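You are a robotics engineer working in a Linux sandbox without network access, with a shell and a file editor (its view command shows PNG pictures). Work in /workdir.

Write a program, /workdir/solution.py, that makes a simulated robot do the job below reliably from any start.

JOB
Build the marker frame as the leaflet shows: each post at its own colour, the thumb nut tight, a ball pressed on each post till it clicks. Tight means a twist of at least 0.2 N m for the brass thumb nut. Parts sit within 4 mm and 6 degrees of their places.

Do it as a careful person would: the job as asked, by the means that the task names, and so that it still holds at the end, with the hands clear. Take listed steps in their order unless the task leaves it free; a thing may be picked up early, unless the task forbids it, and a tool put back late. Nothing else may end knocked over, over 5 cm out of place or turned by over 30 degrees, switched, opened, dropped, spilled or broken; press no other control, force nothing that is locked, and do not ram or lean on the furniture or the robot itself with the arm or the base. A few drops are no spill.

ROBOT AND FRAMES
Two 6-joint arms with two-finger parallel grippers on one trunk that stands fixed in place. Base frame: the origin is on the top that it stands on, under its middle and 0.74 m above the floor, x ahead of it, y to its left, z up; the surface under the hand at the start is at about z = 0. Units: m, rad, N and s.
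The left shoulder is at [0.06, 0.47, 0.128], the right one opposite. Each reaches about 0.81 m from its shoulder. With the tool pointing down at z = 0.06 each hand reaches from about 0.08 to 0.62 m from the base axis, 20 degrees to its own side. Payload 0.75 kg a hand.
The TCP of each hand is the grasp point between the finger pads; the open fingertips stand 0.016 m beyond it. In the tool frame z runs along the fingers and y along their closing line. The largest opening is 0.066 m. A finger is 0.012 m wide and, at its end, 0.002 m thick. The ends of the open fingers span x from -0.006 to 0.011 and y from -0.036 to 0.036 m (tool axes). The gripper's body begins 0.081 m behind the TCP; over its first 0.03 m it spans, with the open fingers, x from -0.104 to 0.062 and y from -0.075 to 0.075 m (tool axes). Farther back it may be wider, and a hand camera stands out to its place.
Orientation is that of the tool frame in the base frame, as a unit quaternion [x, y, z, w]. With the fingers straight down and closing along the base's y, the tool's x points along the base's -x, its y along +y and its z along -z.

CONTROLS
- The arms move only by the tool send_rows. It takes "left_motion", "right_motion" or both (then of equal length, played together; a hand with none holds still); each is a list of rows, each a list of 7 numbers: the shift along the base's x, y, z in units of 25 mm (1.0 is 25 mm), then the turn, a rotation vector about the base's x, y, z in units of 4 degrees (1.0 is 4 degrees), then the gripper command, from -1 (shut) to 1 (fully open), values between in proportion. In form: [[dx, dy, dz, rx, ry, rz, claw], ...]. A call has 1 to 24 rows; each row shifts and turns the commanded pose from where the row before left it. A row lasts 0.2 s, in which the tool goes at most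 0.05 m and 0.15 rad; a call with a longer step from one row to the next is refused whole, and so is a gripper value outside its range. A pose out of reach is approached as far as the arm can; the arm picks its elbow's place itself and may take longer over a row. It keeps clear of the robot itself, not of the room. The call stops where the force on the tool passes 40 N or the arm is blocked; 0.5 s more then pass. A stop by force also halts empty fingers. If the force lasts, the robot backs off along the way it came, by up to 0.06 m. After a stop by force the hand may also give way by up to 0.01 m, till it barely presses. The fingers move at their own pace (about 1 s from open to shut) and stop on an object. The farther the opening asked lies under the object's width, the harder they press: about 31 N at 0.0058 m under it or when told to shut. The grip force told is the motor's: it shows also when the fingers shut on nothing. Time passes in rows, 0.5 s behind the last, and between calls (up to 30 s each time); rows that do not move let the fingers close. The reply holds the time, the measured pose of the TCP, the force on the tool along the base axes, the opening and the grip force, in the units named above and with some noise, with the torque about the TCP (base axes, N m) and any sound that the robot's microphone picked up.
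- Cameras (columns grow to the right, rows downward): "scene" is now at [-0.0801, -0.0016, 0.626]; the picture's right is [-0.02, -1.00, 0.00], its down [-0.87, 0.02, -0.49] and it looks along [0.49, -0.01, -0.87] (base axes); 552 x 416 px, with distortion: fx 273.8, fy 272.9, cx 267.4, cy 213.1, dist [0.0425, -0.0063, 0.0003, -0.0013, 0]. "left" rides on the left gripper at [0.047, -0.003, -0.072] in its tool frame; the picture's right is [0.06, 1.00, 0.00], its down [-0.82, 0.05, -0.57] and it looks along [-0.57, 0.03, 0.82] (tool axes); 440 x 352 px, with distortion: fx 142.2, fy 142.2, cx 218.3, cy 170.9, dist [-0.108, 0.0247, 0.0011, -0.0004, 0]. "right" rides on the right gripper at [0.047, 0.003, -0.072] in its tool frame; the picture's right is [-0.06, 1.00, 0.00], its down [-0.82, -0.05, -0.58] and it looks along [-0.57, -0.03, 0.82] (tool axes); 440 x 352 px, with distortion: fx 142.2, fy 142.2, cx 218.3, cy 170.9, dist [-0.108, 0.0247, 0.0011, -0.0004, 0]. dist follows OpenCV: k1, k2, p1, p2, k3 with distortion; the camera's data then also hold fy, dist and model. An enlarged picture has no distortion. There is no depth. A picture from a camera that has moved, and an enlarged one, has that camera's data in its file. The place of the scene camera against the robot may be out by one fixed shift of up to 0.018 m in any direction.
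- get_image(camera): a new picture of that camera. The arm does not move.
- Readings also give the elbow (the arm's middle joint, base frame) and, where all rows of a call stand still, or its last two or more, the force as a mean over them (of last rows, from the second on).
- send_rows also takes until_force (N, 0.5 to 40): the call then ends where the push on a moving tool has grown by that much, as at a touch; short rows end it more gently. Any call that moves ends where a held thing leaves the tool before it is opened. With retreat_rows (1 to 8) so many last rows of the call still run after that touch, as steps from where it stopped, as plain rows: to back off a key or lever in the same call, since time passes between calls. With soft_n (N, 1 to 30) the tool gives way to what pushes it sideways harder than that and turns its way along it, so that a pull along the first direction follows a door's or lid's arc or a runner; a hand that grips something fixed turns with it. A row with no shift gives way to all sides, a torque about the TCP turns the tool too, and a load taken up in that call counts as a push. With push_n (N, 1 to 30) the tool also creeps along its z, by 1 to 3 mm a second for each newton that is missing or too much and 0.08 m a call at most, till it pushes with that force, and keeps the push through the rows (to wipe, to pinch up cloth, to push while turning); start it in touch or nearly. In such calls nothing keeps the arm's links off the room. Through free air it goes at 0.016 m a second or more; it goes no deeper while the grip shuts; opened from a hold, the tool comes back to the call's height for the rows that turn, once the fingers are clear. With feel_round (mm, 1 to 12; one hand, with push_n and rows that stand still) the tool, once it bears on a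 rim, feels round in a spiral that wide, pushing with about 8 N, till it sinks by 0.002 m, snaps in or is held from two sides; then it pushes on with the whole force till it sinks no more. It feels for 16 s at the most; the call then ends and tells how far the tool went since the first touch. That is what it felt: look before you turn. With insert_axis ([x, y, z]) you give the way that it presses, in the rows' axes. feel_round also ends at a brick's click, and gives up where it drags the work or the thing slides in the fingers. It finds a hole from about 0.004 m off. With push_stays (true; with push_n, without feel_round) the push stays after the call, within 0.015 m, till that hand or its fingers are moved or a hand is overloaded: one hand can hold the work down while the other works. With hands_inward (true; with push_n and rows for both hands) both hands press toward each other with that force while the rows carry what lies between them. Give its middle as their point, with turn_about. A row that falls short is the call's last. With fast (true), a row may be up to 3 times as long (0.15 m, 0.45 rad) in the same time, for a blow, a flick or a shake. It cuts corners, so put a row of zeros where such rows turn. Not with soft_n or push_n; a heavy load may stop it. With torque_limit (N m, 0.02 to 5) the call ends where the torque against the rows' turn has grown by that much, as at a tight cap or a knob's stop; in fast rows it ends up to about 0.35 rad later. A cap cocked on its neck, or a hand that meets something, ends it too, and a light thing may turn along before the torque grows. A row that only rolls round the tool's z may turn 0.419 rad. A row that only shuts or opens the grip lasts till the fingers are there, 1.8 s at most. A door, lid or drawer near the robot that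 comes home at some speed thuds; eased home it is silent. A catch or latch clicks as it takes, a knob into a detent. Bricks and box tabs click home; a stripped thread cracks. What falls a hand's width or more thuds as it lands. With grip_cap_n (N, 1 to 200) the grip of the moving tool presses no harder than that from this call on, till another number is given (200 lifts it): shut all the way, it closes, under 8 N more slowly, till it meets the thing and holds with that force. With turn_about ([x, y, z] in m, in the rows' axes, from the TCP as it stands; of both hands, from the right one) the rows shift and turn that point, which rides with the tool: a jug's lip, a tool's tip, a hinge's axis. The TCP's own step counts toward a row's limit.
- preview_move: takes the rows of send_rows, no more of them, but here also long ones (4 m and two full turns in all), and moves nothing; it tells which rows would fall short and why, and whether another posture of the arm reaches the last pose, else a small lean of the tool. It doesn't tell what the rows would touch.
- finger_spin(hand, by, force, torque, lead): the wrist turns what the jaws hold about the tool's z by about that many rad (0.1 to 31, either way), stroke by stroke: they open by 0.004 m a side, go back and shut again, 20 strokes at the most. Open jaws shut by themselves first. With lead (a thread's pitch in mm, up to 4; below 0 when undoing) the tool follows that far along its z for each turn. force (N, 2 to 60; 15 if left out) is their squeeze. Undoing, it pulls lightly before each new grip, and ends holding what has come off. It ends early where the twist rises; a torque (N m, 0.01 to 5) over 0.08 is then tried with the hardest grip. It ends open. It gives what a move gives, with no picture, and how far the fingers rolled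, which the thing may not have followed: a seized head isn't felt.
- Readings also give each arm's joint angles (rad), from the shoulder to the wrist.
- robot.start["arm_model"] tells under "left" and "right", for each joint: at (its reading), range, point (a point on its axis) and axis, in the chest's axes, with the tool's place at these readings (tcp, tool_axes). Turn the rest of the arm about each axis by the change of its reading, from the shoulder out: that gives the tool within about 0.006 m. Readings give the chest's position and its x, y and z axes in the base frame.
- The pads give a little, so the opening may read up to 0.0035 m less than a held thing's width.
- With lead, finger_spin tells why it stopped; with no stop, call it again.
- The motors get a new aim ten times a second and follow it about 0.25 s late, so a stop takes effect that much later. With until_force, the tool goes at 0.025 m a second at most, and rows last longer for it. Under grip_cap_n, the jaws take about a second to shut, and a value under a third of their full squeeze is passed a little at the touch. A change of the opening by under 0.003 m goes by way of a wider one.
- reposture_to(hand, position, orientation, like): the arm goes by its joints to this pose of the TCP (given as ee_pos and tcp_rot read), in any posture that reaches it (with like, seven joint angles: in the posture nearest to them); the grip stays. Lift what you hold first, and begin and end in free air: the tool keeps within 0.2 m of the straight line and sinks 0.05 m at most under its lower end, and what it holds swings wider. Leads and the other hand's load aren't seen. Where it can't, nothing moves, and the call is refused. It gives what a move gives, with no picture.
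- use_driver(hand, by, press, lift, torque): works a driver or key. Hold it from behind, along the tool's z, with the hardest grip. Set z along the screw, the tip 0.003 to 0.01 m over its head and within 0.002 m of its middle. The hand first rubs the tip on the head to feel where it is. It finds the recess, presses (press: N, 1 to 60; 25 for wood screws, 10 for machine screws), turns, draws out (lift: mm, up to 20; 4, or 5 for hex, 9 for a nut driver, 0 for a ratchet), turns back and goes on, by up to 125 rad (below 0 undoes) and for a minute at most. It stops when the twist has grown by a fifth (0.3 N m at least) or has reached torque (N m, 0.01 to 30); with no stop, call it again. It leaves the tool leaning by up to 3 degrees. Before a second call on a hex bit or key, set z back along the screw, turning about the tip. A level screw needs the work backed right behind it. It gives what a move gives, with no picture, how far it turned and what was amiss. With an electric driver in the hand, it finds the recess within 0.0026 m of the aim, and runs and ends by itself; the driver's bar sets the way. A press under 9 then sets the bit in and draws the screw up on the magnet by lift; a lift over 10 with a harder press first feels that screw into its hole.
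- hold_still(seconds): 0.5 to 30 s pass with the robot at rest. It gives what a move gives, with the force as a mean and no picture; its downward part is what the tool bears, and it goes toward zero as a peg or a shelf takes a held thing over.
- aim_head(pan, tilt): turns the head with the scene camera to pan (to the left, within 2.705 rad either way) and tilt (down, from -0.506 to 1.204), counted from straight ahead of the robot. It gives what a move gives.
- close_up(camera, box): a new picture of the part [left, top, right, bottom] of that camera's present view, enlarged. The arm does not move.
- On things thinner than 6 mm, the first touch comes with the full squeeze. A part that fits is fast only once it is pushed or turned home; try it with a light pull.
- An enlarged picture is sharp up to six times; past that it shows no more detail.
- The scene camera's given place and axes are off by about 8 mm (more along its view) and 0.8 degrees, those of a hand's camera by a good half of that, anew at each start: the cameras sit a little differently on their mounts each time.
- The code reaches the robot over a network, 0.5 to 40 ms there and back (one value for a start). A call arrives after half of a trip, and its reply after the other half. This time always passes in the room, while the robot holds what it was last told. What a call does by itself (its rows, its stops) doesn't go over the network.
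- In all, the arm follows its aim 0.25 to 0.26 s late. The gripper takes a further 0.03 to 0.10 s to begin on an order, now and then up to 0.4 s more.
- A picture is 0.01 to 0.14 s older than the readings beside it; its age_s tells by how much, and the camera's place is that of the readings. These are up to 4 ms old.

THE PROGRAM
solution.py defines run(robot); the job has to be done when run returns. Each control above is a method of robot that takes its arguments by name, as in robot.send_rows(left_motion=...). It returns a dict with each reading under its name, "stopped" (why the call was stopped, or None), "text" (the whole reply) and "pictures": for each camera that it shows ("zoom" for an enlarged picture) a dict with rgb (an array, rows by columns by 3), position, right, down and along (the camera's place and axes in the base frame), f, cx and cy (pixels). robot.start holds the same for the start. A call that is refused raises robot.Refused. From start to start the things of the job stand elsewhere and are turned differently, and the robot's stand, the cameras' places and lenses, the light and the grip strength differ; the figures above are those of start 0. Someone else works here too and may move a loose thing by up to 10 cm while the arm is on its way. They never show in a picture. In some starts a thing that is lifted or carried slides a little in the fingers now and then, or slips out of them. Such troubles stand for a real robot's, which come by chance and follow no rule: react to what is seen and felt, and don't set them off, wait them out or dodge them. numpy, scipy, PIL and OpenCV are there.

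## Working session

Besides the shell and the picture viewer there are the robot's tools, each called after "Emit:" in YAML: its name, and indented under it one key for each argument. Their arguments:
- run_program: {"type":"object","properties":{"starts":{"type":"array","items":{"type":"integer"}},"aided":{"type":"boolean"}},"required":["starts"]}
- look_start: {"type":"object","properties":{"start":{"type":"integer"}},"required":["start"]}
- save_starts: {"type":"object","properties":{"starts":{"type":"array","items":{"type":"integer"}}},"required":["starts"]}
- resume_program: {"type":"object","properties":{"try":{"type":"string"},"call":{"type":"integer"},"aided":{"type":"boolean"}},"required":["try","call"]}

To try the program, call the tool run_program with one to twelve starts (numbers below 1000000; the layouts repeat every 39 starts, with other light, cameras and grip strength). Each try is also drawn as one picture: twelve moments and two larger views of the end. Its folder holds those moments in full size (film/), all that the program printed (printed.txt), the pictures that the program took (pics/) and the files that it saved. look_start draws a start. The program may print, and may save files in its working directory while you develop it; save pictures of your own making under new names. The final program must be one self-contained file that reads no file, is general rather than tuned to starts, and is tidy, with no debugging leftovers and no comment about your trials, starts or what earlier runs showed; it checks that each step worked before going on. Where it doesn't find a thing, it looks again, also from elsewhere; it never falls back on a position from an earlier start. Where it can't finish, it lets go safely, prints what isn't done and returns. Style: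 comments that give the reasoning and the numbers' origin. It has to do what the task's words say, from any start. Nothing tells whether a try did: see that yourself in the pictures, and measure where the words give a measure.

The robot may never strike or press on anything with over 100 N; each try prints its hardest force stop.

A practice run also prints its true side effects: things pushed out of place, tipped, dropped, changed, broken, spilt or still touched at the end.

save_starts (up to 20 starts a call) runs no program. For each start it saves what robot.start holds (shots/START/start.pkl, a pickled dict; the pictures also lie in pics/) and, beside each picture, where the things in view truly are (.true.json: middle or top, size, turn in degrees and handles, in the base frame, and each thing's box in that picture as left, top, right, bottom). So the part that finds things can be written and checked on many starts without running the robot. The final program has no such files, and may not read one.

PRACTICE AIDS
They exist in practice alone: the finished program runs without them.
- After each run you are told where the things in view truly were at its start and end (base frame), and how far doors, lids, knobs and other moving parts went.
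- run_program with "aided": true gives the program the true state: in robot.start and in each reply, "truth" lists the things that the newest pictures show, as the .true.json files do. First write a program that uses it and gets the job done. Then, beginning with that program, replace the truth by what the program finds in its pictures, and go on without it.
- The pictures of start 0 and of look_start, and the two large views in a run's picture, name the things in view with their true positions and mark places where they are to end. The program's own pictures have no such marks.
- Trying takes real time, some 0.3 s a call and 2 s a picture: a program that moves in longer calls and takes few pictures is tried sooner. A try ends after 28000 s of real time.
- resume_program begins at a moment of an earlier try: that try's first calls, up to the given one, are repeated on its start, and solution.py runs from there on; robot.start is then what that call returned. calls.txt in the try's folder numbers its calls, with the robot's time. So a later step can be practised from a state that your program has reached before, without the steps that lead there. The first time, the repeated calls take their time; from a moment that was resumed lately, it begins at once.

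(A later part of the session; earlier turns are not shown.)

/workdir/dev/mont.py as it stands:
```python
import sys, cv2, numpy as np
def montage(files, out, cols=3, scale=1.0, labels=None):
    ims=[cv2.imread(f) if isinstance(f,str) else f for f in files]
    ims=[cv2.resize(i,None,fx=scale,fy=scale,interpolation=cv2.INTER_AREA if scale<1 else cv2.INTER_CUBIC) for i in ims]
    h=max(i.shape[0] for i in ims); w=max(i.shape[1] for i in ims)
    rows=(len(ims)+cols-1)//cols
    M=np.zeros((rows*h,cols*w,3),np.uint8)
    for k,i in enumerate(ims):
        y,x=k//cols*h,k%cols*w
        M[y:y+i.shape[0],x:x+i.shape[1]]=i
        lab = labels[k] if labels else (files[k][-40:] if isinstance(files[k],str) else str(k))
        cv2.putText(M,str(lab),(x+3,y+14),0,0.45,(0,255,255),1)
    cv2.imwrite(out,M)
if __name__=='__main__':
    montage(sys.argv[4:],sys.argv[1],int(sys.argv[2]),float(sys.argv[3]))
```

Emit:
run_program:
  starts: [0]
  aided: true

```text
start 0: the program ran to its end; ended at 52 s after 69 calls; force stops 0; side effects: none; picture: runs/004_start0/film.png
truly, at the start (base frame, m): marker plate middle [0.311, 0.036, 0.055], turned -5.0 degrees; bubble level middle [0.412, 0.227, 0.009], turned 167.0 degrees; cross bar middle [0.394, -0.27, 0.015], turned 84.0 degrees; medium blue post middle [0.188, 0.253, 0.04], turned -74.0 degrees; short yellow post middle [0.175, 0.296, 0.03], turned -74.0 degrees; long red post middle [0.287, 0.234, 0.05], turned -74.0 degrees; medium blue post middle [0.274, 0.277, 0.04], turned -74.0 degrees; short yellow post middle [0.2, 0.209, 0.03], turned -74.0 degrees; long red post middle [0.262, 0.321, 0.05], turned -74.0 degrees; brass thumb nut middle [0.242, -0.372, 0.007], turned -90.0 degrees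; marker ball middle [0.102, -0.083, 0.015], turned 171.0 degrees; marker ball middle [0.133, -0.221, 0.015], turned -135.0 degrees; marker ball middle [0.223, -0.296, 0.025], turned -156.0 degrees; marker ball middle [0.198, -0.071, 0.015], turned -87.0 degrees; marker ball middle [0.272, -0.226, 0.025], turned -113.0 degrees; marker ball middle [0.28, -0.309, 0.025], turned 69.0 degrees
truly, at the end (base frame, m): marker plate middle [0.311, 0.036, 0.055], turned -5.0 degrees; bubble level middle [0.412, 0.227, 0.009], turned 167.0 degrees; cross bar middle [0.394, -0.27, 0.015], turned 84.0 degrees; medium blue post middle [0.188, 0.253, 0.04], turned -74.0 degrees; short yellow post middle [0.175, 0.296, 0.03], turned -74.0 degrees; long red post middle [0.287, 0.234, 0.05], turned -74.0 degrees; medium blue post middle [0.274, 0.277, 0.04], turned -74.0 degrees; short yellow post middle [0.2, 0.209, 0.03], turned -74.0 degrees; long red post middle [0.262, 0.321, 0.05], turned -74.0 degrees; brass thumb nut middle [0.242, -0.372, 0.007], turned -90.0 degrees; marker ball middle [0.102, -0.083, 0.015], turned 171.0 degrees; marker ball middle [0.133, -0.221, 0.015], turned -135.0 degrees; marker ball middle [0.223, -0.296, 0.025], turned -156.0 degrees; marker ball middle [0.198, -0.071, 0.015], turned -87.0 degrees; marker ball middle [0.272, -0.226, 0.025], turned -113.0 degrees; marker ball middle [0.28, -0.309, 0.025], turned 69.0 degrees
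 reaches the last pose from here)', 'left hand would fall short': 'row 1 (row 1: the arm is stretched; short by 0.408 m and 0.0 rad; no clear posture reaches the last pose from here)', 'truth': [{'name': 'marker plate', 'centre': [0.311, 0.036, 0.055], 'size': [0.19, 0.136, 0.109], 'yaw': -5.0, 'tilt': 0, 'foot_top_z': [0.0, 0.109]}, {'name': 'bubble level', 'centre': [0.412, 0.227, 0.009], 'size': [0.024, 0.024, 0.018], 'yaw': 167.0, 'tilt': 0, 'foot_top_z': [0.0, 0.018]}, {'name': 'cross bar', 'centre': [0.394, -0.27, 0.015], 'size': [0.179, 0.024, 0.03], 'yaw': 84.0, 'tilt': 0, 'foot_top_z': [0.0, 0.03]}, {'name': 'medium blue post', 'centre': [0.188, 0.253, 0.04], 'size': [0.01, 0.01, 0.072], 'yaw': -74.0, 'tilt': 0, 'foot_top_z': [0.004, 0.076]}, {'name': 'short yellow post', 'centre': [0.175, 0.296, 0.03], 'size': [0.01, 0.01, 0.052], 'yaw': -74.0, 'tilt': 0, 'foot_top_z': [0.004, 0.056]}, {'name': 'long red post', 'centre': [0.287, 0.234, 0.05], 'size': [0.01, 0.01, 0.092], 'yaw': -74.0, 'tilt': 0, 'foot_top_z': [0.004, 0.096]}, {'name': 'medium blue post', 'centre': [0.274, 0.277, 0.04], 'size': [0.01, 0.01, 0.072], 'yaw': -74.0, 'tilt': 0, 'foot_top_z': [0.004, 0.076]}, {'name': 'short yellow post', 'centre': [0.2, 0.209, 0.03], 'size': [0.01, 0.01, 0.052], 'yaw': -74.0, 'tilt': 0, 'foot_top_z': [0.004, 0.056]}, {'name': 'long red post', 'centre': [0.262, 0.321, 0.05], 'size': [0.01, 0.01, 0.092], 'yaw': -74.0, 'tilt': 0, 'foot_top_z': [0.004, 0.096]}, {'name': 'brass thumb nut', 'centre': [0.242, -0.372, 0.007], 'size': [0.026, 0.026, 0.014], 'yaw': -90.0, 'tilt': 0, 'foot_top_z': [0.0, 0.014]}, {'name': 'marker ball', 'centre': [0.102, -0.083, 0.015], 'size': [0.025, 0.025, 0.03], 'yaw': 171.0, 'tilt': 0, 'foot_top_z': [0.0, 0.03]}, {'name': 'marker ball', 'centre':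 [0.133, -0.221, 0.015], 'size': [0.025, 0.025, 0.03], 'yaw': -135.0, 'tilt': 0, 'foot_top_z': [0.0, 0.03]}, {'name': 'marker ball', 'centre': [0.223, -0.296, 0.025], 'size': [0.025, 0.025, 0.03], 'yaw': -156.0, 'tilt': 0, 'foot_top_z': [0.01, 0.04]}, {'name': 'marker ball', 'centre': [0.198, -0.071, 0.015], 'size': [0.025, 0.025, 0.03], 'yaw': -87.0, 'tilt': 0, 'foot_top_z': [0.0, 0.03]}, {'name': 'marker ball', 'centre': [0.272, -0.226, 0.025], 'size': [0.025, 0.025, 0.03], 'yaw': -113.0, 'tilt': 0, 'foot_top_z': [0.01, 0.04]}, {'name': 'marker ball', 'centre': [0.28, -0.309, 0.025], 'size': [0.025, 0.025, 0.03], 'yaw': 69.0, 'tilt': 0, 'foot_top_z': [0.01, 0.04]}], 'pictures': {}}
```

```bash
cd /workdir; d=$(ls -d runs/* | tail -1); cut -c1-200 $d/printed.txt; ls $d $d/pics | grep -v json | tr '\n' ' '
```

```text
 right [ 300. -360.  300.] err [2.9 1.7 1.6] [ 0.12 -0.23 -0.  ] F [5.6, 2.2, 3.4] 0.066 None t1.5 real 1.5
 left [310.  40. 170.] err [-1.8  0.7 -6.3] [ 0.92  0.57 -0.23] F [5.6, -10.1, 2.3] 0.066 None t2.9 real 1.1
  pic real 0.5 5
  pic real 0.5 5
zero left [310.  40. 170.] err [-1.3  0.7 -7.7] [ 0.8   0.57 -0.23] F [6.2, -10.2, 2.4] 0.066 None t3.6 real 0.6
zero left [310.  40. 170.] err [-1.3  0.8 -7.6] [ 0.8   0.57 -0.23] F [5.4, -10.1, 2.9] 0.066 None t4.3 real 0.7
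zero left [310.  40. 170.] err [-1.3  0.9 -7.6] [ 0.8   0.57 -0.23] F [5.1, -10.9, 1.9] 0.066 None t5.0 real 0.6
step0 left [311.  40. 170.] err [-1.9  1.1 -7.5] [ 0.8   0.57 -0.23] F [2.9, -5.0, -0.7] 0.066 None t5.8 real 0.9
step0 left [312.  40. 170.] err [-2.6  1.4 -7.3] [ 0.8   0.57 -0.23] F [2.8, -5.1, 0.2] 0.066 None t6.5 real 0.6
step0 left [313.  40. 170.] err [-2.4  2.2 -7.3] [ 0.8   0.57 -0.23] F [0.1, -0.5, -0.9] 0.066 None t7.2 real 0.6
step0 left [314.  40. 170.] err [-2.5  2.  -5.9] [ 0.57  0.46 -0.23] F [-1.6, 4.1, -3.4] 0.066 None t7.9 real 0.6
step0 left [315.  40. 170.] err [-2.9  1.7 -5.1] [ 0.46  0.46 -0.23] F [-2.7, 3.8, -3.2] 0.066 None t8.6 real 0.7
step0 left [314.  40. 170.] err [-1.9  1.6 -5. ] [ 0.46  0.46 -0.23] F [1.3, -1.9, -0.9] 0.066 None t9.4 real 0.6
step0 left [313.  40. 170.] err [-0.9  1.6 -4.9] [ 0.46  0.46 -0.23] F [0.2, -1.5, 0.0] 0.066 None t10.1 real 0.6
step0 left [312.  40. 170.] err [ 0.1  1.6 -4.9] [ 0.46  0.46 -0.23] F [4.3, -7.5, 1.3] 0.066 None t10.8 real 0.8
step0 left [311.  40. 170.] err [ 1.1  1.6 -4.8] [ 0.46  0.46 -0.11] F [5.6, -7.3, 1.8] 0.066 None t11.5 real 0.6
step0 left [310.  40. 170.] err [ 1.1  1.9 -5.8] [ 0.57  0.57 -0.11] F [5.9, -11.0, 2.0] 0.066 None t12.2 real 0.8
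step0 left [309.  40. 170.] err [ 1.7  2.4 -7. ] [ 0.69  0.57 -0.11] F [6.1, -10.0, 3.2] 0.066 None t12.9 real 0.7
step0 left [308.  40. 170.] err [ 1.4  1.7 -7.1] [ 0.69  0.57 -0.23] F [5.2, -9.7, 1.5] 0.066 None t13.7 real 0.7
step1 left [308.  41. 170.] err [ 0.7  1.3 -8.7] [ 0.92  0.69 -0.23] F [7.5, -11.2, 2.4] 0.066 None t14.4 real 0.5
step1 left [308.  42. 170.] err [ 0.4  0.7 -9. ] [ 0.92  0.69 -0.23] F [6.7, -12.0, 2.3] 0.066 None t15.1 real 0.6
step1 left [308.  43. 170.] err [-0.5  1.  -9.4] [ 0.92  0.69 -0.23] F [6.8, -12.8, 3.0] 0.066 None t15.8 real 0.8
step1 left [308.  44. 170.] err [-0.7  0.7 -9. ] [ 0.92  0.69 -0.23] F [6.7, -11.4, 1.4] 0.066 None t16.6 real 0.5
step1 left [308.  45. 170.] err [-0.7 -0.2 -9. ] [ 0.92  0.69 -0.23] F [7.8, -10.8, 1.1] 0.066 None t17.3 real 0.5
step1 left [308.  44. 170.] err [-0.7  0.9 -8.9] [ 0.92  0.69 -0.23] F [7.4, -11.3, 1.0] 0.066 None t18.0 real 0.5
step1 left [308.  43. 170.] err [-0.7  1.9 -8.7] [ 0.92  0.69 -0.23] F [0.2, -1.6, -3.3] 0.066 None t18.7 real 0.6
step1 left [308.  42. 170.] err [-0.5  2.6 -7.1] [ 0.69  0.57 -0.23] F [-1.5, 1.9, -4.2] 0.066 None t19.4 real 0.5
step1 left [308.  41. 170.] err [ 0.3  2.4 -4.3] [ 0.34  0.46 -0.23] F [-3.1, 5.1, -3.6] 0.066 None t20.1 real 0.5
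step1 left [308.  40. 170.] err [ 0.4  3.1 -3.9] [ 0.34  0.46 -0.23] F [-2.5, 3.5, -4.1] 0.066 None t20.9 real 0.9
step1 left [308.  39. 170.] err [ 0.1  3.7 -3.8] [ 0.34  0.34 -0.11] F [0.9, 0.4, -0.4] 0.066 None t21.6 real 0.6
step1 left [308.  38. 170.] err [ 0.   3.8 -2.2] [ 0.11  0.23 -0.11] F [-2.5, 7.3, -3.0] 0.066 None t22.3 real 0.6
step2 left [308.  38. 171.] err [-0.1  3.4 -2.7] [ 0.    0.23 -0.11] F [-3.0, 4.7, -3.7] 0.066 None t23.0 real 0.7
step2 left [308.  38. 172.] err [-0.1  3.2 -2.8] [ 0.    0.23 -0.11] F [-3.5, 5.5, -3.9] 0.066 None t23.7 real 0.7
step2 left [308.  38. 173.] err [ 0.   2.9 -1.2] [-0.11  0.11 -0.11] F [-4.3, 7.3, -3.5] 0.066 None t24.5 real 0.7
step2 left [308.  38. 174.] err [-0.4  3.2 -2.1] [ 0.    0.23 -0.11] F [-3.8, 5.5, -4.6] 0.066 None t25.2 real 0.5
step2 left [308.  38. 175.] err [-0.4  3.4 -2. ] [ 0.    0.23 -0.11] F [-2.9, 6.5, -3.6] 0.066 None t25.9 real 1.0
step2 left [308.  38. 174.] err [-0.3  3.3 -0.9] [ 0.    0.23 -0.11] F [-1.5, 2.9, -0.9] 0.066 None t26.6 real 0.8
step2 left [308.  38. 173.] err [-0.3  3.2  0.1] [ 0.    0.23 -0.11] F [-0.3, -0.4, 0.7] 0.066 None t27.3 real 0.7
step2 left [308.  38. 172.] err [-0.1  2.9  1.1] [-0.11  0.11 -0.11] F [-1.5, 4.5, -1.0] 0.066 None t28.1 real 0.5
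step2 left [308.  38. 171.] err [0.3 2.4 2.1] [-0.23  0.   -0.11] F [1.8, -2.5, 2.8] 0.066 None t28.8 real 0.5
step2 left [308.  38. 170.] err [0.5 1.9 2.8] [-0.34  0.   -0.11] F [1.9, -2.4, 3.0] 0.066 None t29.5 real 0.5
step2 left [308.  38. 169.] err [0.1 2.2 2.1] [-0.34  0.   -0.11] F [1.9, -3.7, 2.0] 0.066 None t30.2 real 0.5
step2 left [308.  38. 168.] err [0.  1.9 0.8] [-0.23  0.   -0.11] F [3.3, -4.9, 2.9] 0.066 None t30.9 real 0.9
  pic real 0.5 5
 left [300.  40. 150.] err [ 1.7  2.  -6.7] [0.46 1.42 0.59] F [5.7, -9.2, 2.0] 0.066 None t32.8 real 1.9
  pic real 0.5 5
 left [300.  40. 150.] err [-0.9  3.6 -4.1] [0.97 1.94 0.49] F [-2.1, 3.9, -3.5] 0.066 None t34.5 real 1.2
  pic real 0.5 5
 left [300.  40. 150.] err [-0.7  3.5  1.6] [1.26 1.76 0.43] F [-4.6, 8.2, -1.0] 0.066 None t36.2 real 1.2
  pic real 0.7 5
 left [300.  40. 150.] err [-0.2  2.6 -7.4] [ 1.37 -0.3  -0.08] F [1.3, -1.1, -1.4] 0.066 None t41.4 real 3.9
  pic real 0.7 5
 left [240.  85.  70.] err [-0.5  3.5 -3. ] [0.45 1.46 0.51] F [4.5, -8.5, -1.1] 0.066 None t44.7 real 2.5
  pic real 0.5 5
  pic real 0.4 5
 left [240.  85.  70.] err [-1.   3.1 -3. ] [0.45 1.46 0.1 ] F [2.3, -4.0, -1.1] 0.0091 None t46.1 real 0.9
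 left [240.  85.  70.] err [-1.   3.2 -2.9] [0.45 1.46 0.1 ] F [2.1, -4.2, -2.3] 0.0091 None t46.8 real 0.5
  pic real 0.7 5
 left [240.  85.  70.] err [-1.3  3.1 -2.8] [0.35 1.52 0.25] F [1.8, -3.2, -3.1] 0.0 None t47.7 real 0.8
  pic real 0.7 5
  pic real 0.4 5
  pic real 0.6 5
  pic real 0.6 5
 left [240.  85. 200.] err [-1.1  0.8 -8. ] [0.92 1.59 0.25] F [0.9, -1.6, -3.9] 0.066 None t49.3 real 1.3
 left [240. 270. 200.] err [-0.2 -1.3  4.4] [-0.46  0.34 -0.23] F [3.7, -3.9, 1.8] 0.066 None t51.4 real 1.6
 left [240. 270. 140.] err [-1.7  1.5  9.1] [-1.15 -0.23  0.  ] F [-0.6, 0.2, 2.8] 0.066 None t52.3 real 0.7
  pic real 0.6 5
  pic real 0.5 5
{'stopped': None, 'text': 'left hand would fall short: row 1 (row 1: the arm is stretched; short by 0.408 m and 0.0 rad; no clear posture reaches the last pose from here)', 'left hand would fall short
runs/004_start0: calls.txt film film.png log.pkl pics printed.txt solution.py  runs/004_start0/pics: 000_left.png 000_right.png 000_scene.png 003_left.png 004_zoom.png 050_zoom.png 052_zoom.png 054_zoom.png 057_zoom.png 060_zoom.png 062_left.png 063_zoom.png 067_zoom.png 069_left.png 070_zoom.png 071_scene.png 072_zoom.png 076_left.png 077_zoom.png 
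```

```bash
cd /workdir/runs/004_start0/pics; python3 /workdir/dev/mont.py /workdir/view/a.png 4 1.1 003_left.png 004_zoom.png 052_zoom.png 054_zoom.png 057_zoom.png 060_zoom.png 062_left.png 063_zoom.png 067_zoom.png 069_left.png 070_zoom.png 077_zoom.png;  python3 /workdir/dev/mont.py /workdir/view/b.png 2 1.5 071_scene.png 072_zoom.png
```

```text
(no output)
```

View /workdir/view/a.png

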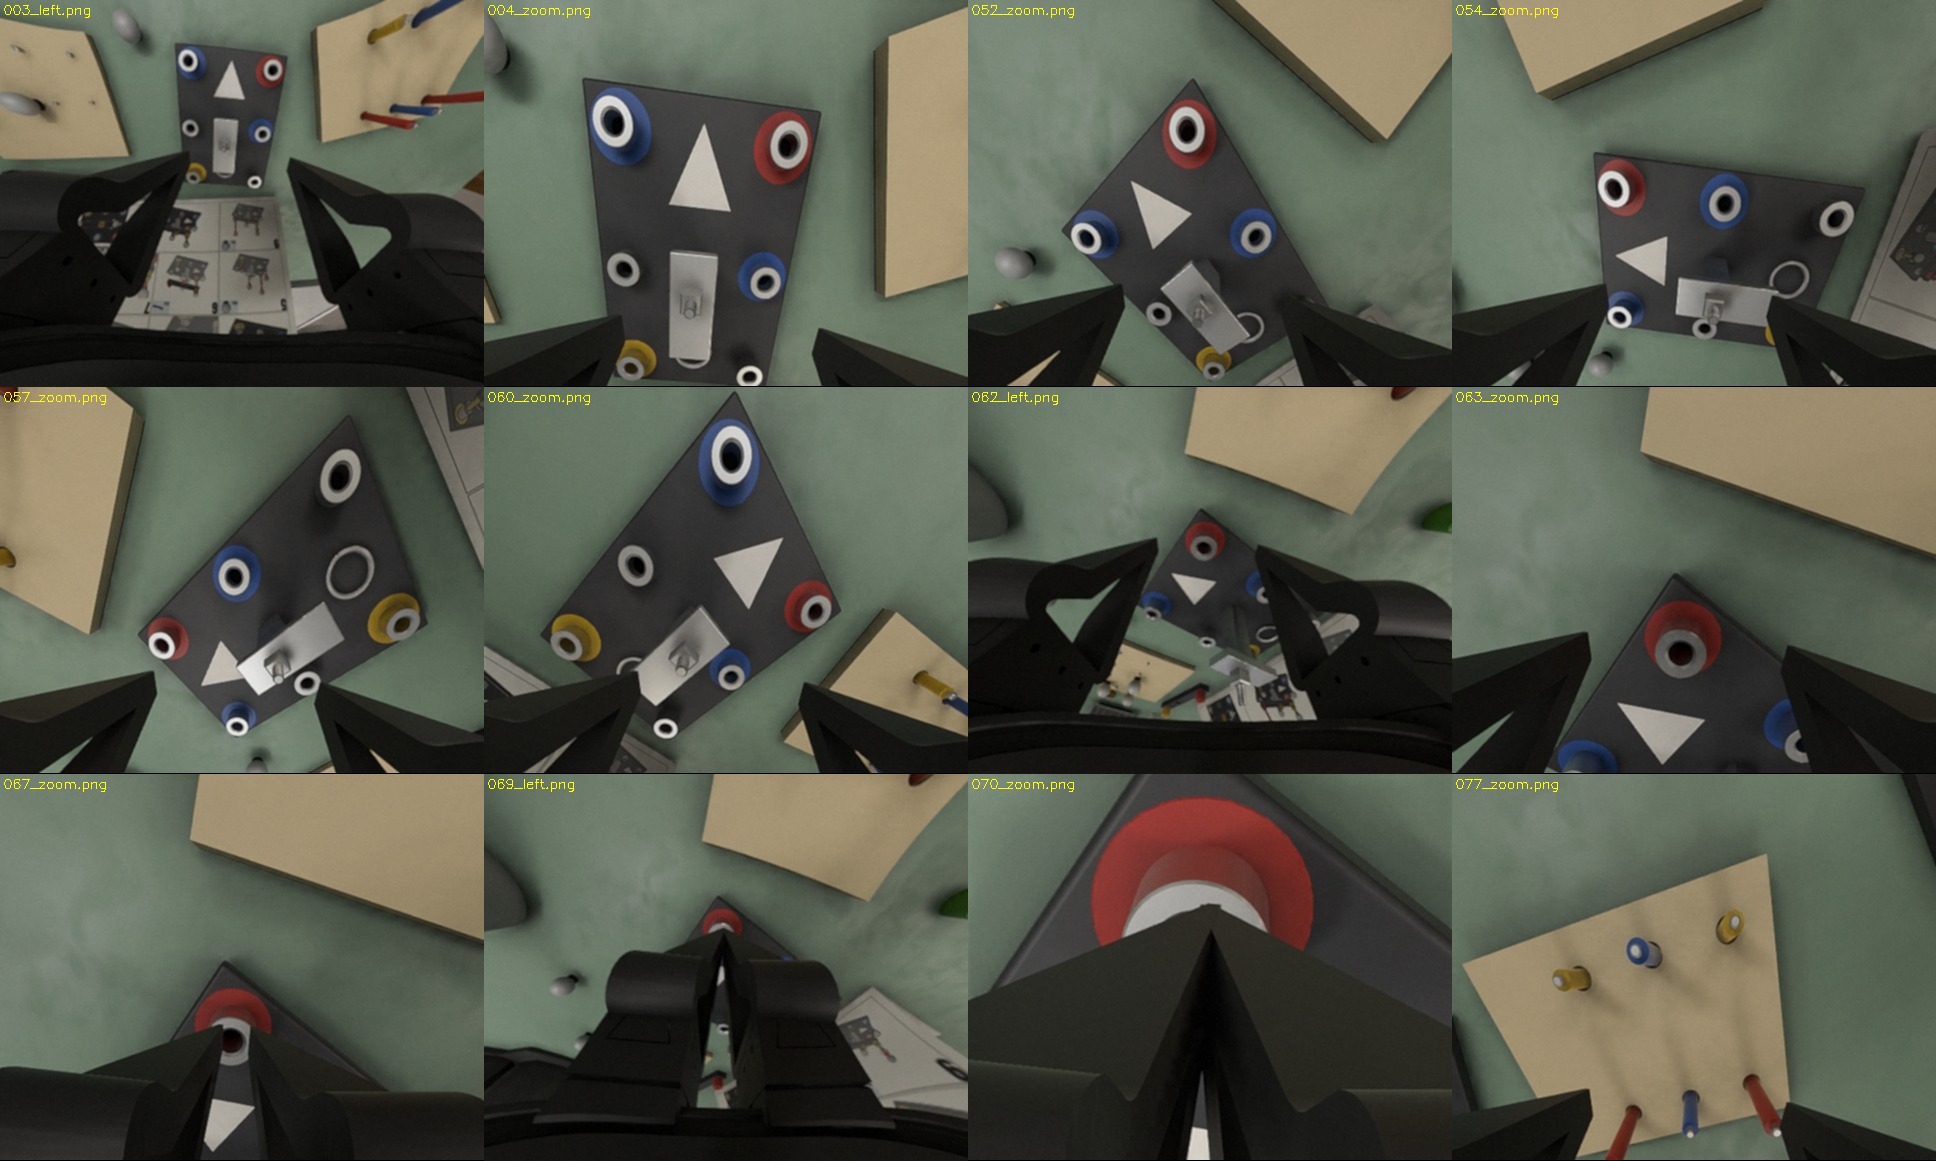

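View /workdir/view/b.png

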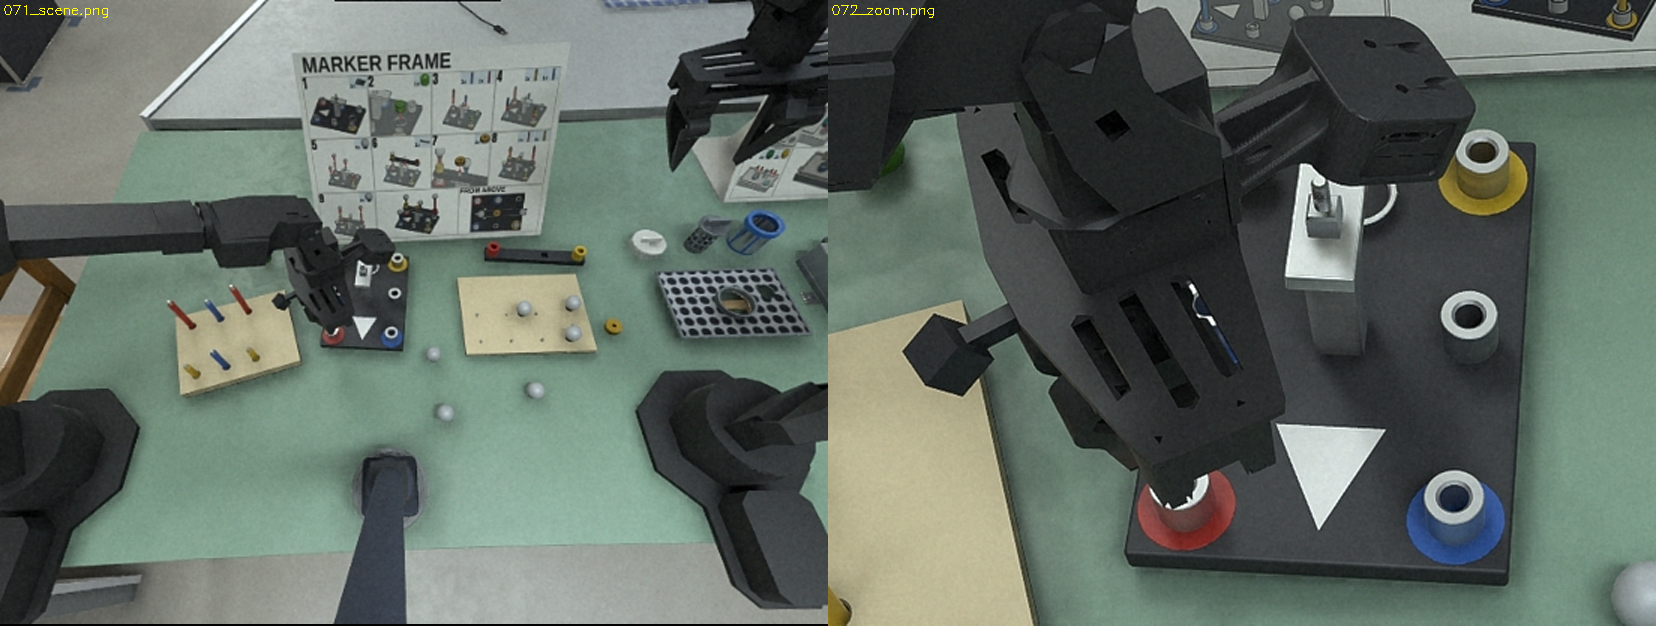

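```bash
cd /workdir
cat > dev/geo.py <<'E'
import numpy as np, cv2, json
from scipy.spatial.transform import Rotation as Ro
np.set_printoptions(precision=2,suppress=True,linewidth=200)
def load(path):
    d=json.load(open(path.replace('.png','.json'))); d['rgb']=cv2.imread(path)[:,:,::-1].copy(); return d
E
cat > dev/ba0.py <<'E'
# rough plate geometry from hand-picked points
from geo import *
from scipy.optimize import least_squares
r='/workdir/runs/004_start0/pics/'
def m(x,y,col,row): return ((x-484*col+.5)/1.1-.5,(y-387*row+.5)/1.1-.5)
# sockets: R (red), Bm (blue mid), N1 (plain corner), Bc (blue corner), N2 (plain mid), Y ; T0 tip, T1 (red side), T2; ring; corners CR,CB,CY,CN; stud; table corners
obs={'004':(1,0,dict(R=(789,146),Bm=(765,283),N1=(749,376),Bc=(614,122),N2=(623,269),T0=(704,124),T1=(731,211),T2=(669,206),CR=(821,112),CB=(583,78),HR=(718,254),HB=(670,251),HY=(669,357),HN=(712,361),S=(692,311))),
'052':(2,0,dict(R=(1187,130),Bm=(1254,237),Bc=(1087,238),N2=(1158,314),Y=(1214,370),T0=(1131,181),T1=(1191,213),T2=(1153,249),CR=(1193,79),CB=(1062,230),HR=(1192,262),HB=(1161,288),HY=(1224,352),HN=(1252,334),S=(1202,315))),
'054':(3,0,dict(R=(1614,189),Bm=(1724,204),N1=(1836,218),Bc=(1619,317),N2=(1704,329),T0=(1616,256),T1=(1668,236),T2=(1665,284),CR=(1594,153),CN=(1865,188),HR=(1678,277),HB=(1675,314),G=(1789,278))),
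'057':(0,1,dict(R=(161,644),Bm=(234,577),N1=(340,476),Bc=(237,726),N2=(307,683),Y=(402,623),T0=(201,685),T1=(220,641),CR=(138,635),CN=(349,415),CY=(427,623),G=(350,572),HR=(237,669),HB=(258,695),HN=(324,602),HY=(344,638),S=(279,679))),
'060':(1,1,dict(R=(815,612),Bm=(731,677),N1=(665,728),Bc=(731,456),N2=(635,565),Y=(567,643),T0=(783,538),T1=(748,608),T2=(714,559),CB=(735,392),CR=(841,611),CY=(541,635),HB=(698,606),HR=(729,643),HN=(656,706),S=(682,668)))}
cams=[];O=[]
for k,(c,rw,o) in obs.items():
    cams.append(load(r+k+'_zoom.png')); O.append({n:m(*p,c,rw) for n,p in o.items()})
cams.append(load('/workdir/runs/003_start0/pics/008_zoom.png'))
O.append({n:((x-938+.5)/1.7-.5,(y+.5)/1.7-.5) for n,(x,y) in dict(R=(1180,507),Bm=(1213,304),N1=(1243,120),Bc=(1490,523),N2=(1508,317),Y=(1523,133),T0=(1338,561),T1=(1290,441),T2=(1414,448),CR=(1120,587),CB=(1553,607),CY=(1584,123),CN=(1200,107),HR=(1300,274),HB=(1379,278),HY=(1395,125),HN=(1321,122),S=(1339,171)).items()})
names=sorted({n for o in O for n in o})
X0={n:np.array([.31,.036,.02]) for n in names}
def proj(d,dx,P):
    R=Ro.from_rotvec(dx[3:]).as_matrix()@np.array([d['right'],d['down'],d['along']]).T
    q=(P-d['position']-dx[:3])@R; return np.array([q[0]/q[2]*d['f']+d['cx'],q[1]/q[2]*d['f']+d['cy']])
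def res(x):
    X=dict(zip(names,x[36:].reshape(-1,3))); out=[]
    for i,(d,o) in enumerate(zip(cams,O)):
        for n,p in o.items(): out+=list(proj(d,x[6*i:6*i+6],X[n])-p)
        out+=list(x[6*i:6*i+6]/[.03,.03,.03,.1,.1,.1])
    out+=[(np.linalg.norm(X['CR']-X['CN'])-.19)*1e4]
    return np.array(out)
s=least_squares(res,np.r_[np.zeros(36),np.concatenate([X0[n] for n in names])+np.random.randn(3*len(names))*.003])
X=dict(zip(names,s.x[36:].reshape(-1,3))); print(np.sqrt(np.mean(s.fun**2)))
c=(X['CR']+X['CB']+X['CY']+X['CN'])/4; ex=X['CN']+X['CY']-X['CR']-X['CB']; ex/=np.linalg.norm(ex); ey=X['CR']+X['CN']-X['CB']-X['CY']; ez=np.cross(ex,ey); ez/=np.linalg.norm(ez); ey=np.cross(ez,ex)
for n in names: print(n,(X[n]-c)@np.array([ex,ey,ez]).T*1000)
E
cd dev; python3 ba0.py
```

```text
0.49275231340827325
Bc [-75.98 -47.96  19.33]
Bm [-0.53 48.56 18.4 ]
CB [-95.05 -67.84   0.46]
CN [94.38 68.3   0.46]
CR [-95.62  67.84  -0.46]
CY [ 96.28 -68.3   -0.46]
G [64.87 -0.93 -2.63]
HB [-22.55 -11.41  72.09]
HN [35.69 13.14 71.73]
HR [-22.92  12.14  72.35]
HY [ 36.24 -10.74  70.5 ]
N1 [76.2  49.1  17.06]
N2 [ -0.53 -48.4   19.85]
R [-75.99  48.94  18.14]
S [-1.17  1.49 94.71]
T0 [-83.02   0.02   1.32]
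T1 [-40.71  20.35   1.2 ]
T2 [-40.03 -20.03   0.  ]
Y [ 76.72 -48.56  17.07]
```

```bash
cd /workdir; cat > solution.py <<'E'
import numpy as np, os, time, pickle, cv2
from scipy.spatial.transform import Rotation as Ro
np.set_printoptions(precision=2,suppress=True,linewidth=200)
D=np.diag([-1.,1,-1])
def Rz(a): return Ro.from_euler('z',a,degrees=True).as_matrix()
def rot(v): return cv2.Rodrigues(np.asarray(v,float))[0]
def rotvec(R): return Ro.from_matrix(R).as_rotvec()
J6=[0,1,3,4,5,6]
class Kin:
    def __init__(s,m,chest):
        s.at=np.array(m['at'])[J6]; s.pt=np.array(m['point'])[J6]+chest; a=np.array(m['axis'])[J6]; s.ax=a/np.linalg.norm(a,axis=1)[:,None]
        s.p=np.array(m['tcp'])+chest; s.R=Ro.from_matrix(np.array(m['tool_axes']).T).as_matrix()
    def fk(s,q):
        R=np.eye(3);t=np.zeros(3);A=[];P=[]
        for i in range(6):
            A.append(R@s.ax[i]);P.append(R@s.pt[i]+t)
            r=rot(s.ax[i]*(q[i]-s.at[i])); t=t+R@(s.pt[i]-r@s.pt[i]); R=R@r
        p=R@s.p+t; A=np.array(A)
        return p,R@s.R,np.hstack([np.cross(A,p-np.array(P)),A]).T
    def ik(s,p,R,q):
        q=q.copy()
        for i in range(40):
            p0,R0,J=s.fk(q); e=np.r_[p-p0,rotvec(R@R0.T)]
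            if np.abs(e).max()<1e-6: break
            d=np.linalg.solve(J.T@J+1e-6*np.eye(6),J.T@e); q+=d*min(1,.4/np.abs(d).max())
        q[5]=(q[5]+np.pi)%(2*np.pi)-np.pi
        return q
def run(robot):
    log=[]; S=robot.start; T=S['truth']
    rng=np.random.default_rng(int(S['left_ee_pos'][0]*1e4))
    K={h:Kin(S['arm_model'][h],np.array(S['chest position'])) for h in ('left','right')}
    Q={h:K[h].at.copy() for h in K}; G={h:1 for h in K}
    def goq(tg,tag='',n=None,pad=0):
        n=n or 1
        for h,q in tg.items():
            a,b=K[h].fk(Q[h]),K[h].fk(q)
            n=int(max(n,np.ceil(np.linalg.norm(a[0]-b[0])/0.04),np.ceil(np.linalg.norm(q-Q[h])/0.1)))
        rows={}
        for h,q in tg.items():
            P=[K[h].fk(Q[h]+(q-Q[h])*i/n) for i in range(n+1)]
            rows[h+'_motion']=[[*((b[0]-a[0])/.025),*(np.degrees(rotvec(b[1]@a[1].T))/4),G[h]] for a,b in zip(P,P[1:])]+[[0]*6+[G[h]]]*pad
            Q[h]=q.copy()
        for i in range(0,n+pad,24): r=robot.send_rows(**{k:v[i:i+24] for k,v in rows.items()})
        r.pop('truth',None)
        if r['stopped']: print(r['stopped'])
        log.append(('move',tag,{h:Q[h].copy() for h in K},r)); return r
    def go(tg,**kw):
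        o={}
        for h,(p,R) in tg.items():
            o[h]=K[h].ik(np.array(p,float),R,Q[h]); o[h][5]=np.clip(o[h][5],-2.9,2.9)
        return goq(o,**kw)
    def pic(h,box=None,tag=''):
        r=robot.get_image(camera=h) if box is None else robot.close_up(camera=h,box=[int(b) for b in box])
        p=list(r['pictures'].values())[0]
        log.append(('pic',tag,h,p)); return p
    park={'left':([.30,.60,.28],Rz(25)@D),'right':([.30,-.60,.28],Rz(-25)@D)}
    go(park)
    pl=[t for t in T if t['name']=='marker plate'][0]; c=np.array(pl['centre'])
    r=robot.aim_head(pan=float(np.arctan2(c[1],c[0]+.15))*.6,tilt=1.12); print(r.keys()==log[-1][3].keys(), r['pictures'].keys())
    p=pic('scene',tag='survey')
    def proj(P):
        q=(np.array(P)-p['position'])@np.array([p['right'],p['down'],p['along']]).T; return np.array([q[0]/q[2]*p['f']+p['cx'],q[1]/q[2]*p['f']+p['cy']])
    for y in (90,210):
        for x in (0,166,332): pic('scene',[x,y,x+220,y+165],'tile')
    for t in T:
        if 'post' in t['name'] and 'blue' not in t['name']: continue
        u=proj(t['centre']); w=max(46,max(t['size'])*.7*p['f']/.7*4/3)
        pic('scene',[max(0,u[0]-w),max(0,u[1]-w*.75),min(552,u[0]+w),min(416,u[1]+w*.75)],t['name'])
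    for h,s in (('left',1),('right',-1)):
        pic(h,[150,110,290,222],'fingers')
        for k,yaw in enumerate((0,-70,-140,-60)):
            go({h:(c*[1,1,0]+[rng.uniform(-.06,.02),rng.uniform(-.06,.06),rng.uniform(.17,.22)],rot(rng.normal(size=3)*.12*(k==3))@Rz(yaw*s)@D)},pad=1); pic(h,tag='plate'); pic(h,[100,0,340,192],'plate')
        q=Q[h].copy()
        for k in range(4):
            q=q+rng.normal(size=6)*.012; goq({h:q},tag='small',pad=1); pic(h,[100,0,340,192],'plate')
        for nm in (('bubble level','long red post') if s>0 else ('marker ball','brass thumb nut')):
            t=max([t for t in T if t['name']==nm],key=lambda t:t['tilt']+t['centre'][0])
            P=np.array(t['centre']); P[2]=.17
            go({h:(P,Rz(-30*s)@D)}); pic(h,tag='wide')
            P[2]=max(t['foot_top_z'][1]+.05,.12 if nm=='bubble level' else 0)
            go({h:(P,Rz(-30*s)@D)}); pic(h,[150,70,290,182],nm)
            P[2]=.17
            go({h:(P,Rz(-30*s)@D)})
        G[h]=-.6
        go({h:park[h]}); pic(h,[150,110,290,222],'fingers')
    pickle.dump((S,log),open('log.pkl','wb'))
E
```

```text
(no output)
```

Emit:
run_program:
  starts: [2,14,19,24]
  aided: true

```text
start 2: the program ran to its end; ended at 73 s after 88 calls; force stops 0; side effects: none; picture: runs/005_start2/film.png
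truly, at the start (base frame, m): marker plate middle [0.286, 0.047, 0.055], turned -95.0 degrees; bubble level middle [0.363, 0.238, 0.009], turned -103.0 degrees; cross bar middle [0.419, -0.196, 0.015], turned -72.0 degrees; medium blue post middle [0.19, 0.303, 0.04], turned -80.0 degrees; short yellow post middle [0.182, 0.347, 0.03], turned -80.0 degrees; long red post middle [0.286, 0.275, 0.05], turned -80.0 degrees; medium blue post middle [0.278, 0.319, 0.04], turned -80.0 degrees; short yellow post middle [0.198, 0.259, 0.03], turned -80.0 degrees; long red post middle [0.27, 0.363, 0.05], turned -80.0 degrees; brass thumb nut middle [0.195, -0.327, 0.013], turned 175.0 degrees; marker ball middle [0.105, 0.026, 0.015], turned 20.0 degrees; marker ball middle [0.065, -0.156, 0.015], turned 115.0 degrees; marker ball middle [0.099, -0.27, 0.015], turned -152.0 degrees; marker ball middle [0.27, -0.132, 0.025], turned -93.0 degrees; marker ball middle [0.267, -0.182, 0.025], turned -93.0 degrees; marker ball middle [0.264, -0.232, 0.025], turned -93.0 degrees
truly, at the end (base frame, m): marker plate middle [0.286, 0.047, 0.055], turned -95.0 degrees; bubble level middle [0.363, 0.238, 0.009], turned -103.0 degrees; cross bar middle [0.419, -0.196, 0.015], turned -72.0 degrees; medium blue post middle [0.19, 0.303, 0.04], turned -80.0 degrees; short yellow post middle [0.182, 0.347, 0.03], turned -80.0 degrees; long red post middle [0.286, 0.275, 0.05], turned -80.0 degrees; medium blue post middle [0.278, 0.319, 0.04], turned -80.0 degrees; short yellow post middle [0.198, 0.259, 0.03], turned -80.0 degrees; long red post middle [0.27, 0.363, 0.05], turned -80.0 degrees; brass thumb nut middle [0.195, -0.327, 0.013], turned 175.0 degrees; marker ball middle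 [0.105, 0.026, 0.015], turned 20.0 degrees; marker ball middle [0.065, -0.156, 0.015], turned 115.0 degrees; marker ball middle [0.099, -0.27, 0.015], turned -152.0 degrees; marker ball middle [0.27, -0.132, 0.025], turned -93.0 degrees; marker ball middle [0.267, -0.182, 0.025], turned -93.0 degrees; marker ball middle [0.264, -0.232, 0.025], turned -93.0 degrees
False dict_keys([])

start 14: the program ran to its end; ended at 73 s after 88 calls; force stops 0; side effects: none; picture: runs/005_start14/film.png
truly, at the start (base frame, m): marker plate middle [0.345, 0.127, 0.055], turned -66.0 degrees; bubble level middle [0.272, 0.475, 0.009], turned -27.0 degrees; cross bar middle [0.403, -0.173, 0.022], turned -30.0 degrees; medium blue post middle [0.23, 0.375, 0.04], turned -90.0 degrees; short yellow post middle [0.23, 0.42, 0.03], turned -90.0 degrees; long red post middle [0.32, 0.33, 0.05], turned -90.0 degrees; medium blue post middle [0.32, 0.375, 0.04], turned -90.0 degrees; short yellow post middle [0.23, 0.33, 0.03], turned -90.0 degrees; long red post middle [0.32, 0.42, 0.05], turned -90.0 degrees; brass thumb nut middle [0.266, -0.307, 0.007], turned -126.0 degrees; marker ball middle [0.111, 0.046, 0.015], turned 176.0 degrees; marker ball middle [0.172, -0.11, 0.015], turned -20.0 degrees; marker ball middle [0.244, -0.198, 0.025], turned -85.0 degrees; marker ball middle [0.285, -0.094, 0.025], turned -85.0 degrees; marker ball middle [0.29, -0.144, 0.025], turned -85.0 degrees; marker ball middle [0.294, -0.194, 0.025], turned -85.0 degrees
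truly, at the end (base frame, m): marker plate middle [0.345, 0.127, 0.055], turned -66.0 degrees; bubble level middle [0.272, 0.475, 0.009], turned -27.0 degrees; cross bar middle [0.403, -0.173, 0.022], turned -30.0 degrees; medium blue post middle [0.23, 0.375, 0.04], turned -90.0 degrees; short yellow post middle [0.23, 0.42, 0.03], turned -90.0 degrees; long red post middle [0.32, 0.33, 0.05], turned -90.0 degrees; medium blue post middle [0.32, 0.375, 0.04], turned -90.0 degrees; short yellow post middle [0.23, 0.33, 0.03], turned -90.0 degrees; long red post middle [0.32, 0.42, 0.05], turned -90.0 degrees; brass thumb nut middle [0.266, -0.307, 0.007], turned -126.0 degrees; marker ball middle [0.111, 0.046, 0.015], turned 176.0 degrees; marker ball middle [0.172, -0.11, 0.015], turned -20.0 degrees; marker ball middle [0.244, -0.198, 0.025], turned -85.0 degrees; marker ball middle [0.285, -0.094, 0.025], turned -85.0 degrees; marker ball middle [0.29, -0.144, 0.025], turned -85.0 degrees; marker ball middle [0.294, -0.194, 0.025], turned -85.0 degrees
False dict_keys([])

start 19: the program ran to its end; ended at 78 s after 89 calls; force stops 0; side effects: none; picture: runs/005_start19/film.png
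truly, at the start (base frame, m): marker plate middle [0.18, 0.018, 0.055], turned 149.0 degrees; bubble level middle [0.346, 0.158, 0.009], turned 118.0 degrees; cross bar middle [0.355, -0.122, 0.015], turned 92.0 degrees; medium blue post middle [0.192, 0.291, 0.04], turned -70.0 degrees; short yellow post middle [0.176, 0.333, 0.03], turned -70.0 degrees; long red post middle [0.292, 0.279, 0.05], turned -70.0 degrees; medium blue post middle [0.276, 0.322, 0.04], turned -70.0 degrees; short yellow post middle [0.207, 0.248, 0.03], turned -70.0 degrees; long red post middle [0.26, 0.364, 0.05], turned -70.0 degrees; brass thumb nut middle [0.079, -0.323, 0.007], turned 61.0 degrees; marker ball middle [0.055, -0.124, 0.015], turned 2.0 degrees; marker ball middle [0.118, -0.182, 0.013], turned -41.0 degrees; marker ball middle [0.088, -0.247, 0.015], turned -89.0 degrees; marker ball middle [0.207, -0.129, 0.025], turned 158.0 degrees; marker ball middle [0.22, -0.2, 0.025], turned -90.0 degrees; marker ball middle [0.196, -0.263, 0.025], turned -64.0 degrees
truly, at the end (base frame, m): marker plate middle [0.18, 0.018, 0.055], turned 149.0 degrees; bubble level middle [0.346, 0.158, 0.009], turned 118.0 degrees; cross bar middle [0.355, -0.122, 0.015], turned 92.0 degrees; medium blue post middle [0.192, 0.291, 0.04], turned -70.0 degrees; short yellow post middle [0.176, 0.333, 0.03], turned -70.0 degrees; long red post middle [0.292, 0.279, 0.05], turned -70.0 degrees; medium blue post middle [0.276, 0.322, 0.04], turned -70.0 degrees; short yellow post middle [0.207, 0.248, 0.03], turned -70.0 degrees; long red post middle [0.26, 0.364, 0.05], turned -70.0 degrees; brass thumb nut middle [0.079, -0.323, 0.007], turned 61.0 degrees; marker ball middle [0.055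, -0.124, 0.015], turned 2.0 degrees; marker ball middle [0.118, -0.182, 0.013], turned -41.0 degrees; marker ball middle [0.088, -0.247, 0.015], turned -89.0 degrees; marker ball middle [0.207, -0.129, 0.025], turned 158.0 degrees; marker ball middle [0.22, -0.2, 0.025], turned -90.0 degrees; marker ball middle [0.196, -0.263, 0.025], turned -64.0 degrees
False dict_keys([])

start 24: the program ran to its end; ended at 74 s after 88 calls; force stops 0; side effects: none; picture: runs/005_start24/film.png
truly, at the start (base frame, m): marker plate middle [0.204, 0.24, 0.055], turned -78.0 degrees; bubble level middle [0.256, 0.592, 0.009], turned -103.0 degrees; cross bar middle [0.443, -0.07, 0.015], turned 102.0 degrees; medium blue post middle [0.239, 0.476, 0.04], turned -91.0 degrees; short yellow post middle [0.239, 0.521, 0.03], turned -91.0 degrees; long red post middle [0.328, 0.429, 0.05], turned -91.0 degrees; medium blue post middle [0.329, 0.474, 0.04], turned -91.0 degrees; short yellow post middle [0.238, 0.431, 0.03], turned -91.0 degrees; long red post middle [0.329, 0.519, 0.05], turned -91.0 degrees; brass thumb nut middle [0.099, -0.035, 0.007], turned -56.0 degrees; marker ball middle [0.008, 0.136, 0.015], turned 100.0 degrees; marker ball middle [0.153, 0.023, 0.015], turned -30.0 degrees; marker ball middle [0.162, -0.087, 0.015], turned -54.0 degrees; marker ball middle [0.25, 0.06, 0.025], turned 90.0 degrees; marker ball middle [0.27, 0.0, 0.025], turned -90.0 degrees; marker ball middle [0.299, -0.084, 0.025], turned -52.0 degrees
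truly, at the end (base frame, m): marker plate middle [0.204, 0.24, 0.055], turned -78.0 degrees; bubble level middle [0.256, 0.592, 0.009], turned -103.0 degrees; cross bar middle [0.443, -0.07, 0.015], turned 102.0 degrees; medium blue post middle [0.239, 0.476, 0.04], turned -91.0 degrees; short yellow post middle [0.239, 0.521, 0.03], turned -91.0 degrees; long red post middle [0.328, 0.429, 0.05], turned -91.0 degrees; medium blue post middle [0.329, 0.474, 0.04], turned -91.0 degrees; short yellow post middle [0.238, 0.431, 0.03], turned -91.0 degrees; long red post middle [0.329, 0.519, 0.05], turned -91.0 degrees; brass thumb nut middle [0.099, -0.035, 0.007], turned -56.0 degrees; marker ball middle [0.008, 0.136, 0.015], turned 100.0 degrees; marker ball middle [0.153, 0.023, 0.015], turned -30.0 degrees; marker ball middle [0.162, -0.087, 0.015], turned -54.0 degrees; marker ball middle [0.25, 0.06, 0.025], turned 90.0 degrees; marker ball middle [0.27, 0.0, 0.025], turned -90.0 degrees; marker ball middle [0.299, -0.084, 0.025], turned -52.0 degrees
False dict_keys([])
```

```bash
cd /workdir; ls -l --time-style=full-iso runs/*/log.pkl
```

```text
-rw-r--r-- 1 agent agent  7916800 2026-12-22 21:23:29.985674580 +0000 runs/004_start0/log.pkl
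-rw-r--r-- 1 agent agent 31527983 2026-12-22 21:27:33.065579005 +0000 runs/005_start14/log.pkl
-rw-r--r-- 1 agent agent 31527694 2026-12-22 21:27:31.877578954 +0000 runs/005_start19/log.pkl
-rw-r--r-- 1 agent agent 31528022 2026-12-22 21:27:28.753578823 +0000 runs/005_start2/log.pkl
-rw-r--r-- 1 agent agent 31527720 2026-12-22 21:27:30.509578897 +0000 runs/005_start24/log.pkl
```

```bash
cd /workdir; df -h . | tail -1; cat > dev/v1.py <<'E'
import pickle,sys,numpy as np
from mont import montage
ims=[];lab=[]
for s in (2,14,19):
    S,log=pickle.load(open(f'/workdir/runs/005_start{s}/log.pkl','rb'))
    for e in log:
        if e[0]=='pic' and e[2]!='scene' and e[1] in ('bubble level','long red post','marker ball','brass thumb nut'):
            ims.append(e[3]['rgb'][:,:,::-1]); lab.append(f'{s} {e[1]}')
montage(ims,'/workdir/view/a.png',4,1.0,lab)
ims=[];lab=[]
for s in (19,24):
    S,log=pickle.load(open(f'/workdir/runs/005_start{s}/log.pkl','rb'))
    for e in log:
        if e[0]=='pic' and e[1]=='tile':
            ims.append(e[3]['rgb'][:,:,::-1]); lab.append(f'{s} {e[1]}')
montage(ims[:6],'/workdir/view/b.png',3,1.0,lab)
E
cd dev; python3 v1.py
```

```text
/dev/vda        252G  1.7G   80G   2% /
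```

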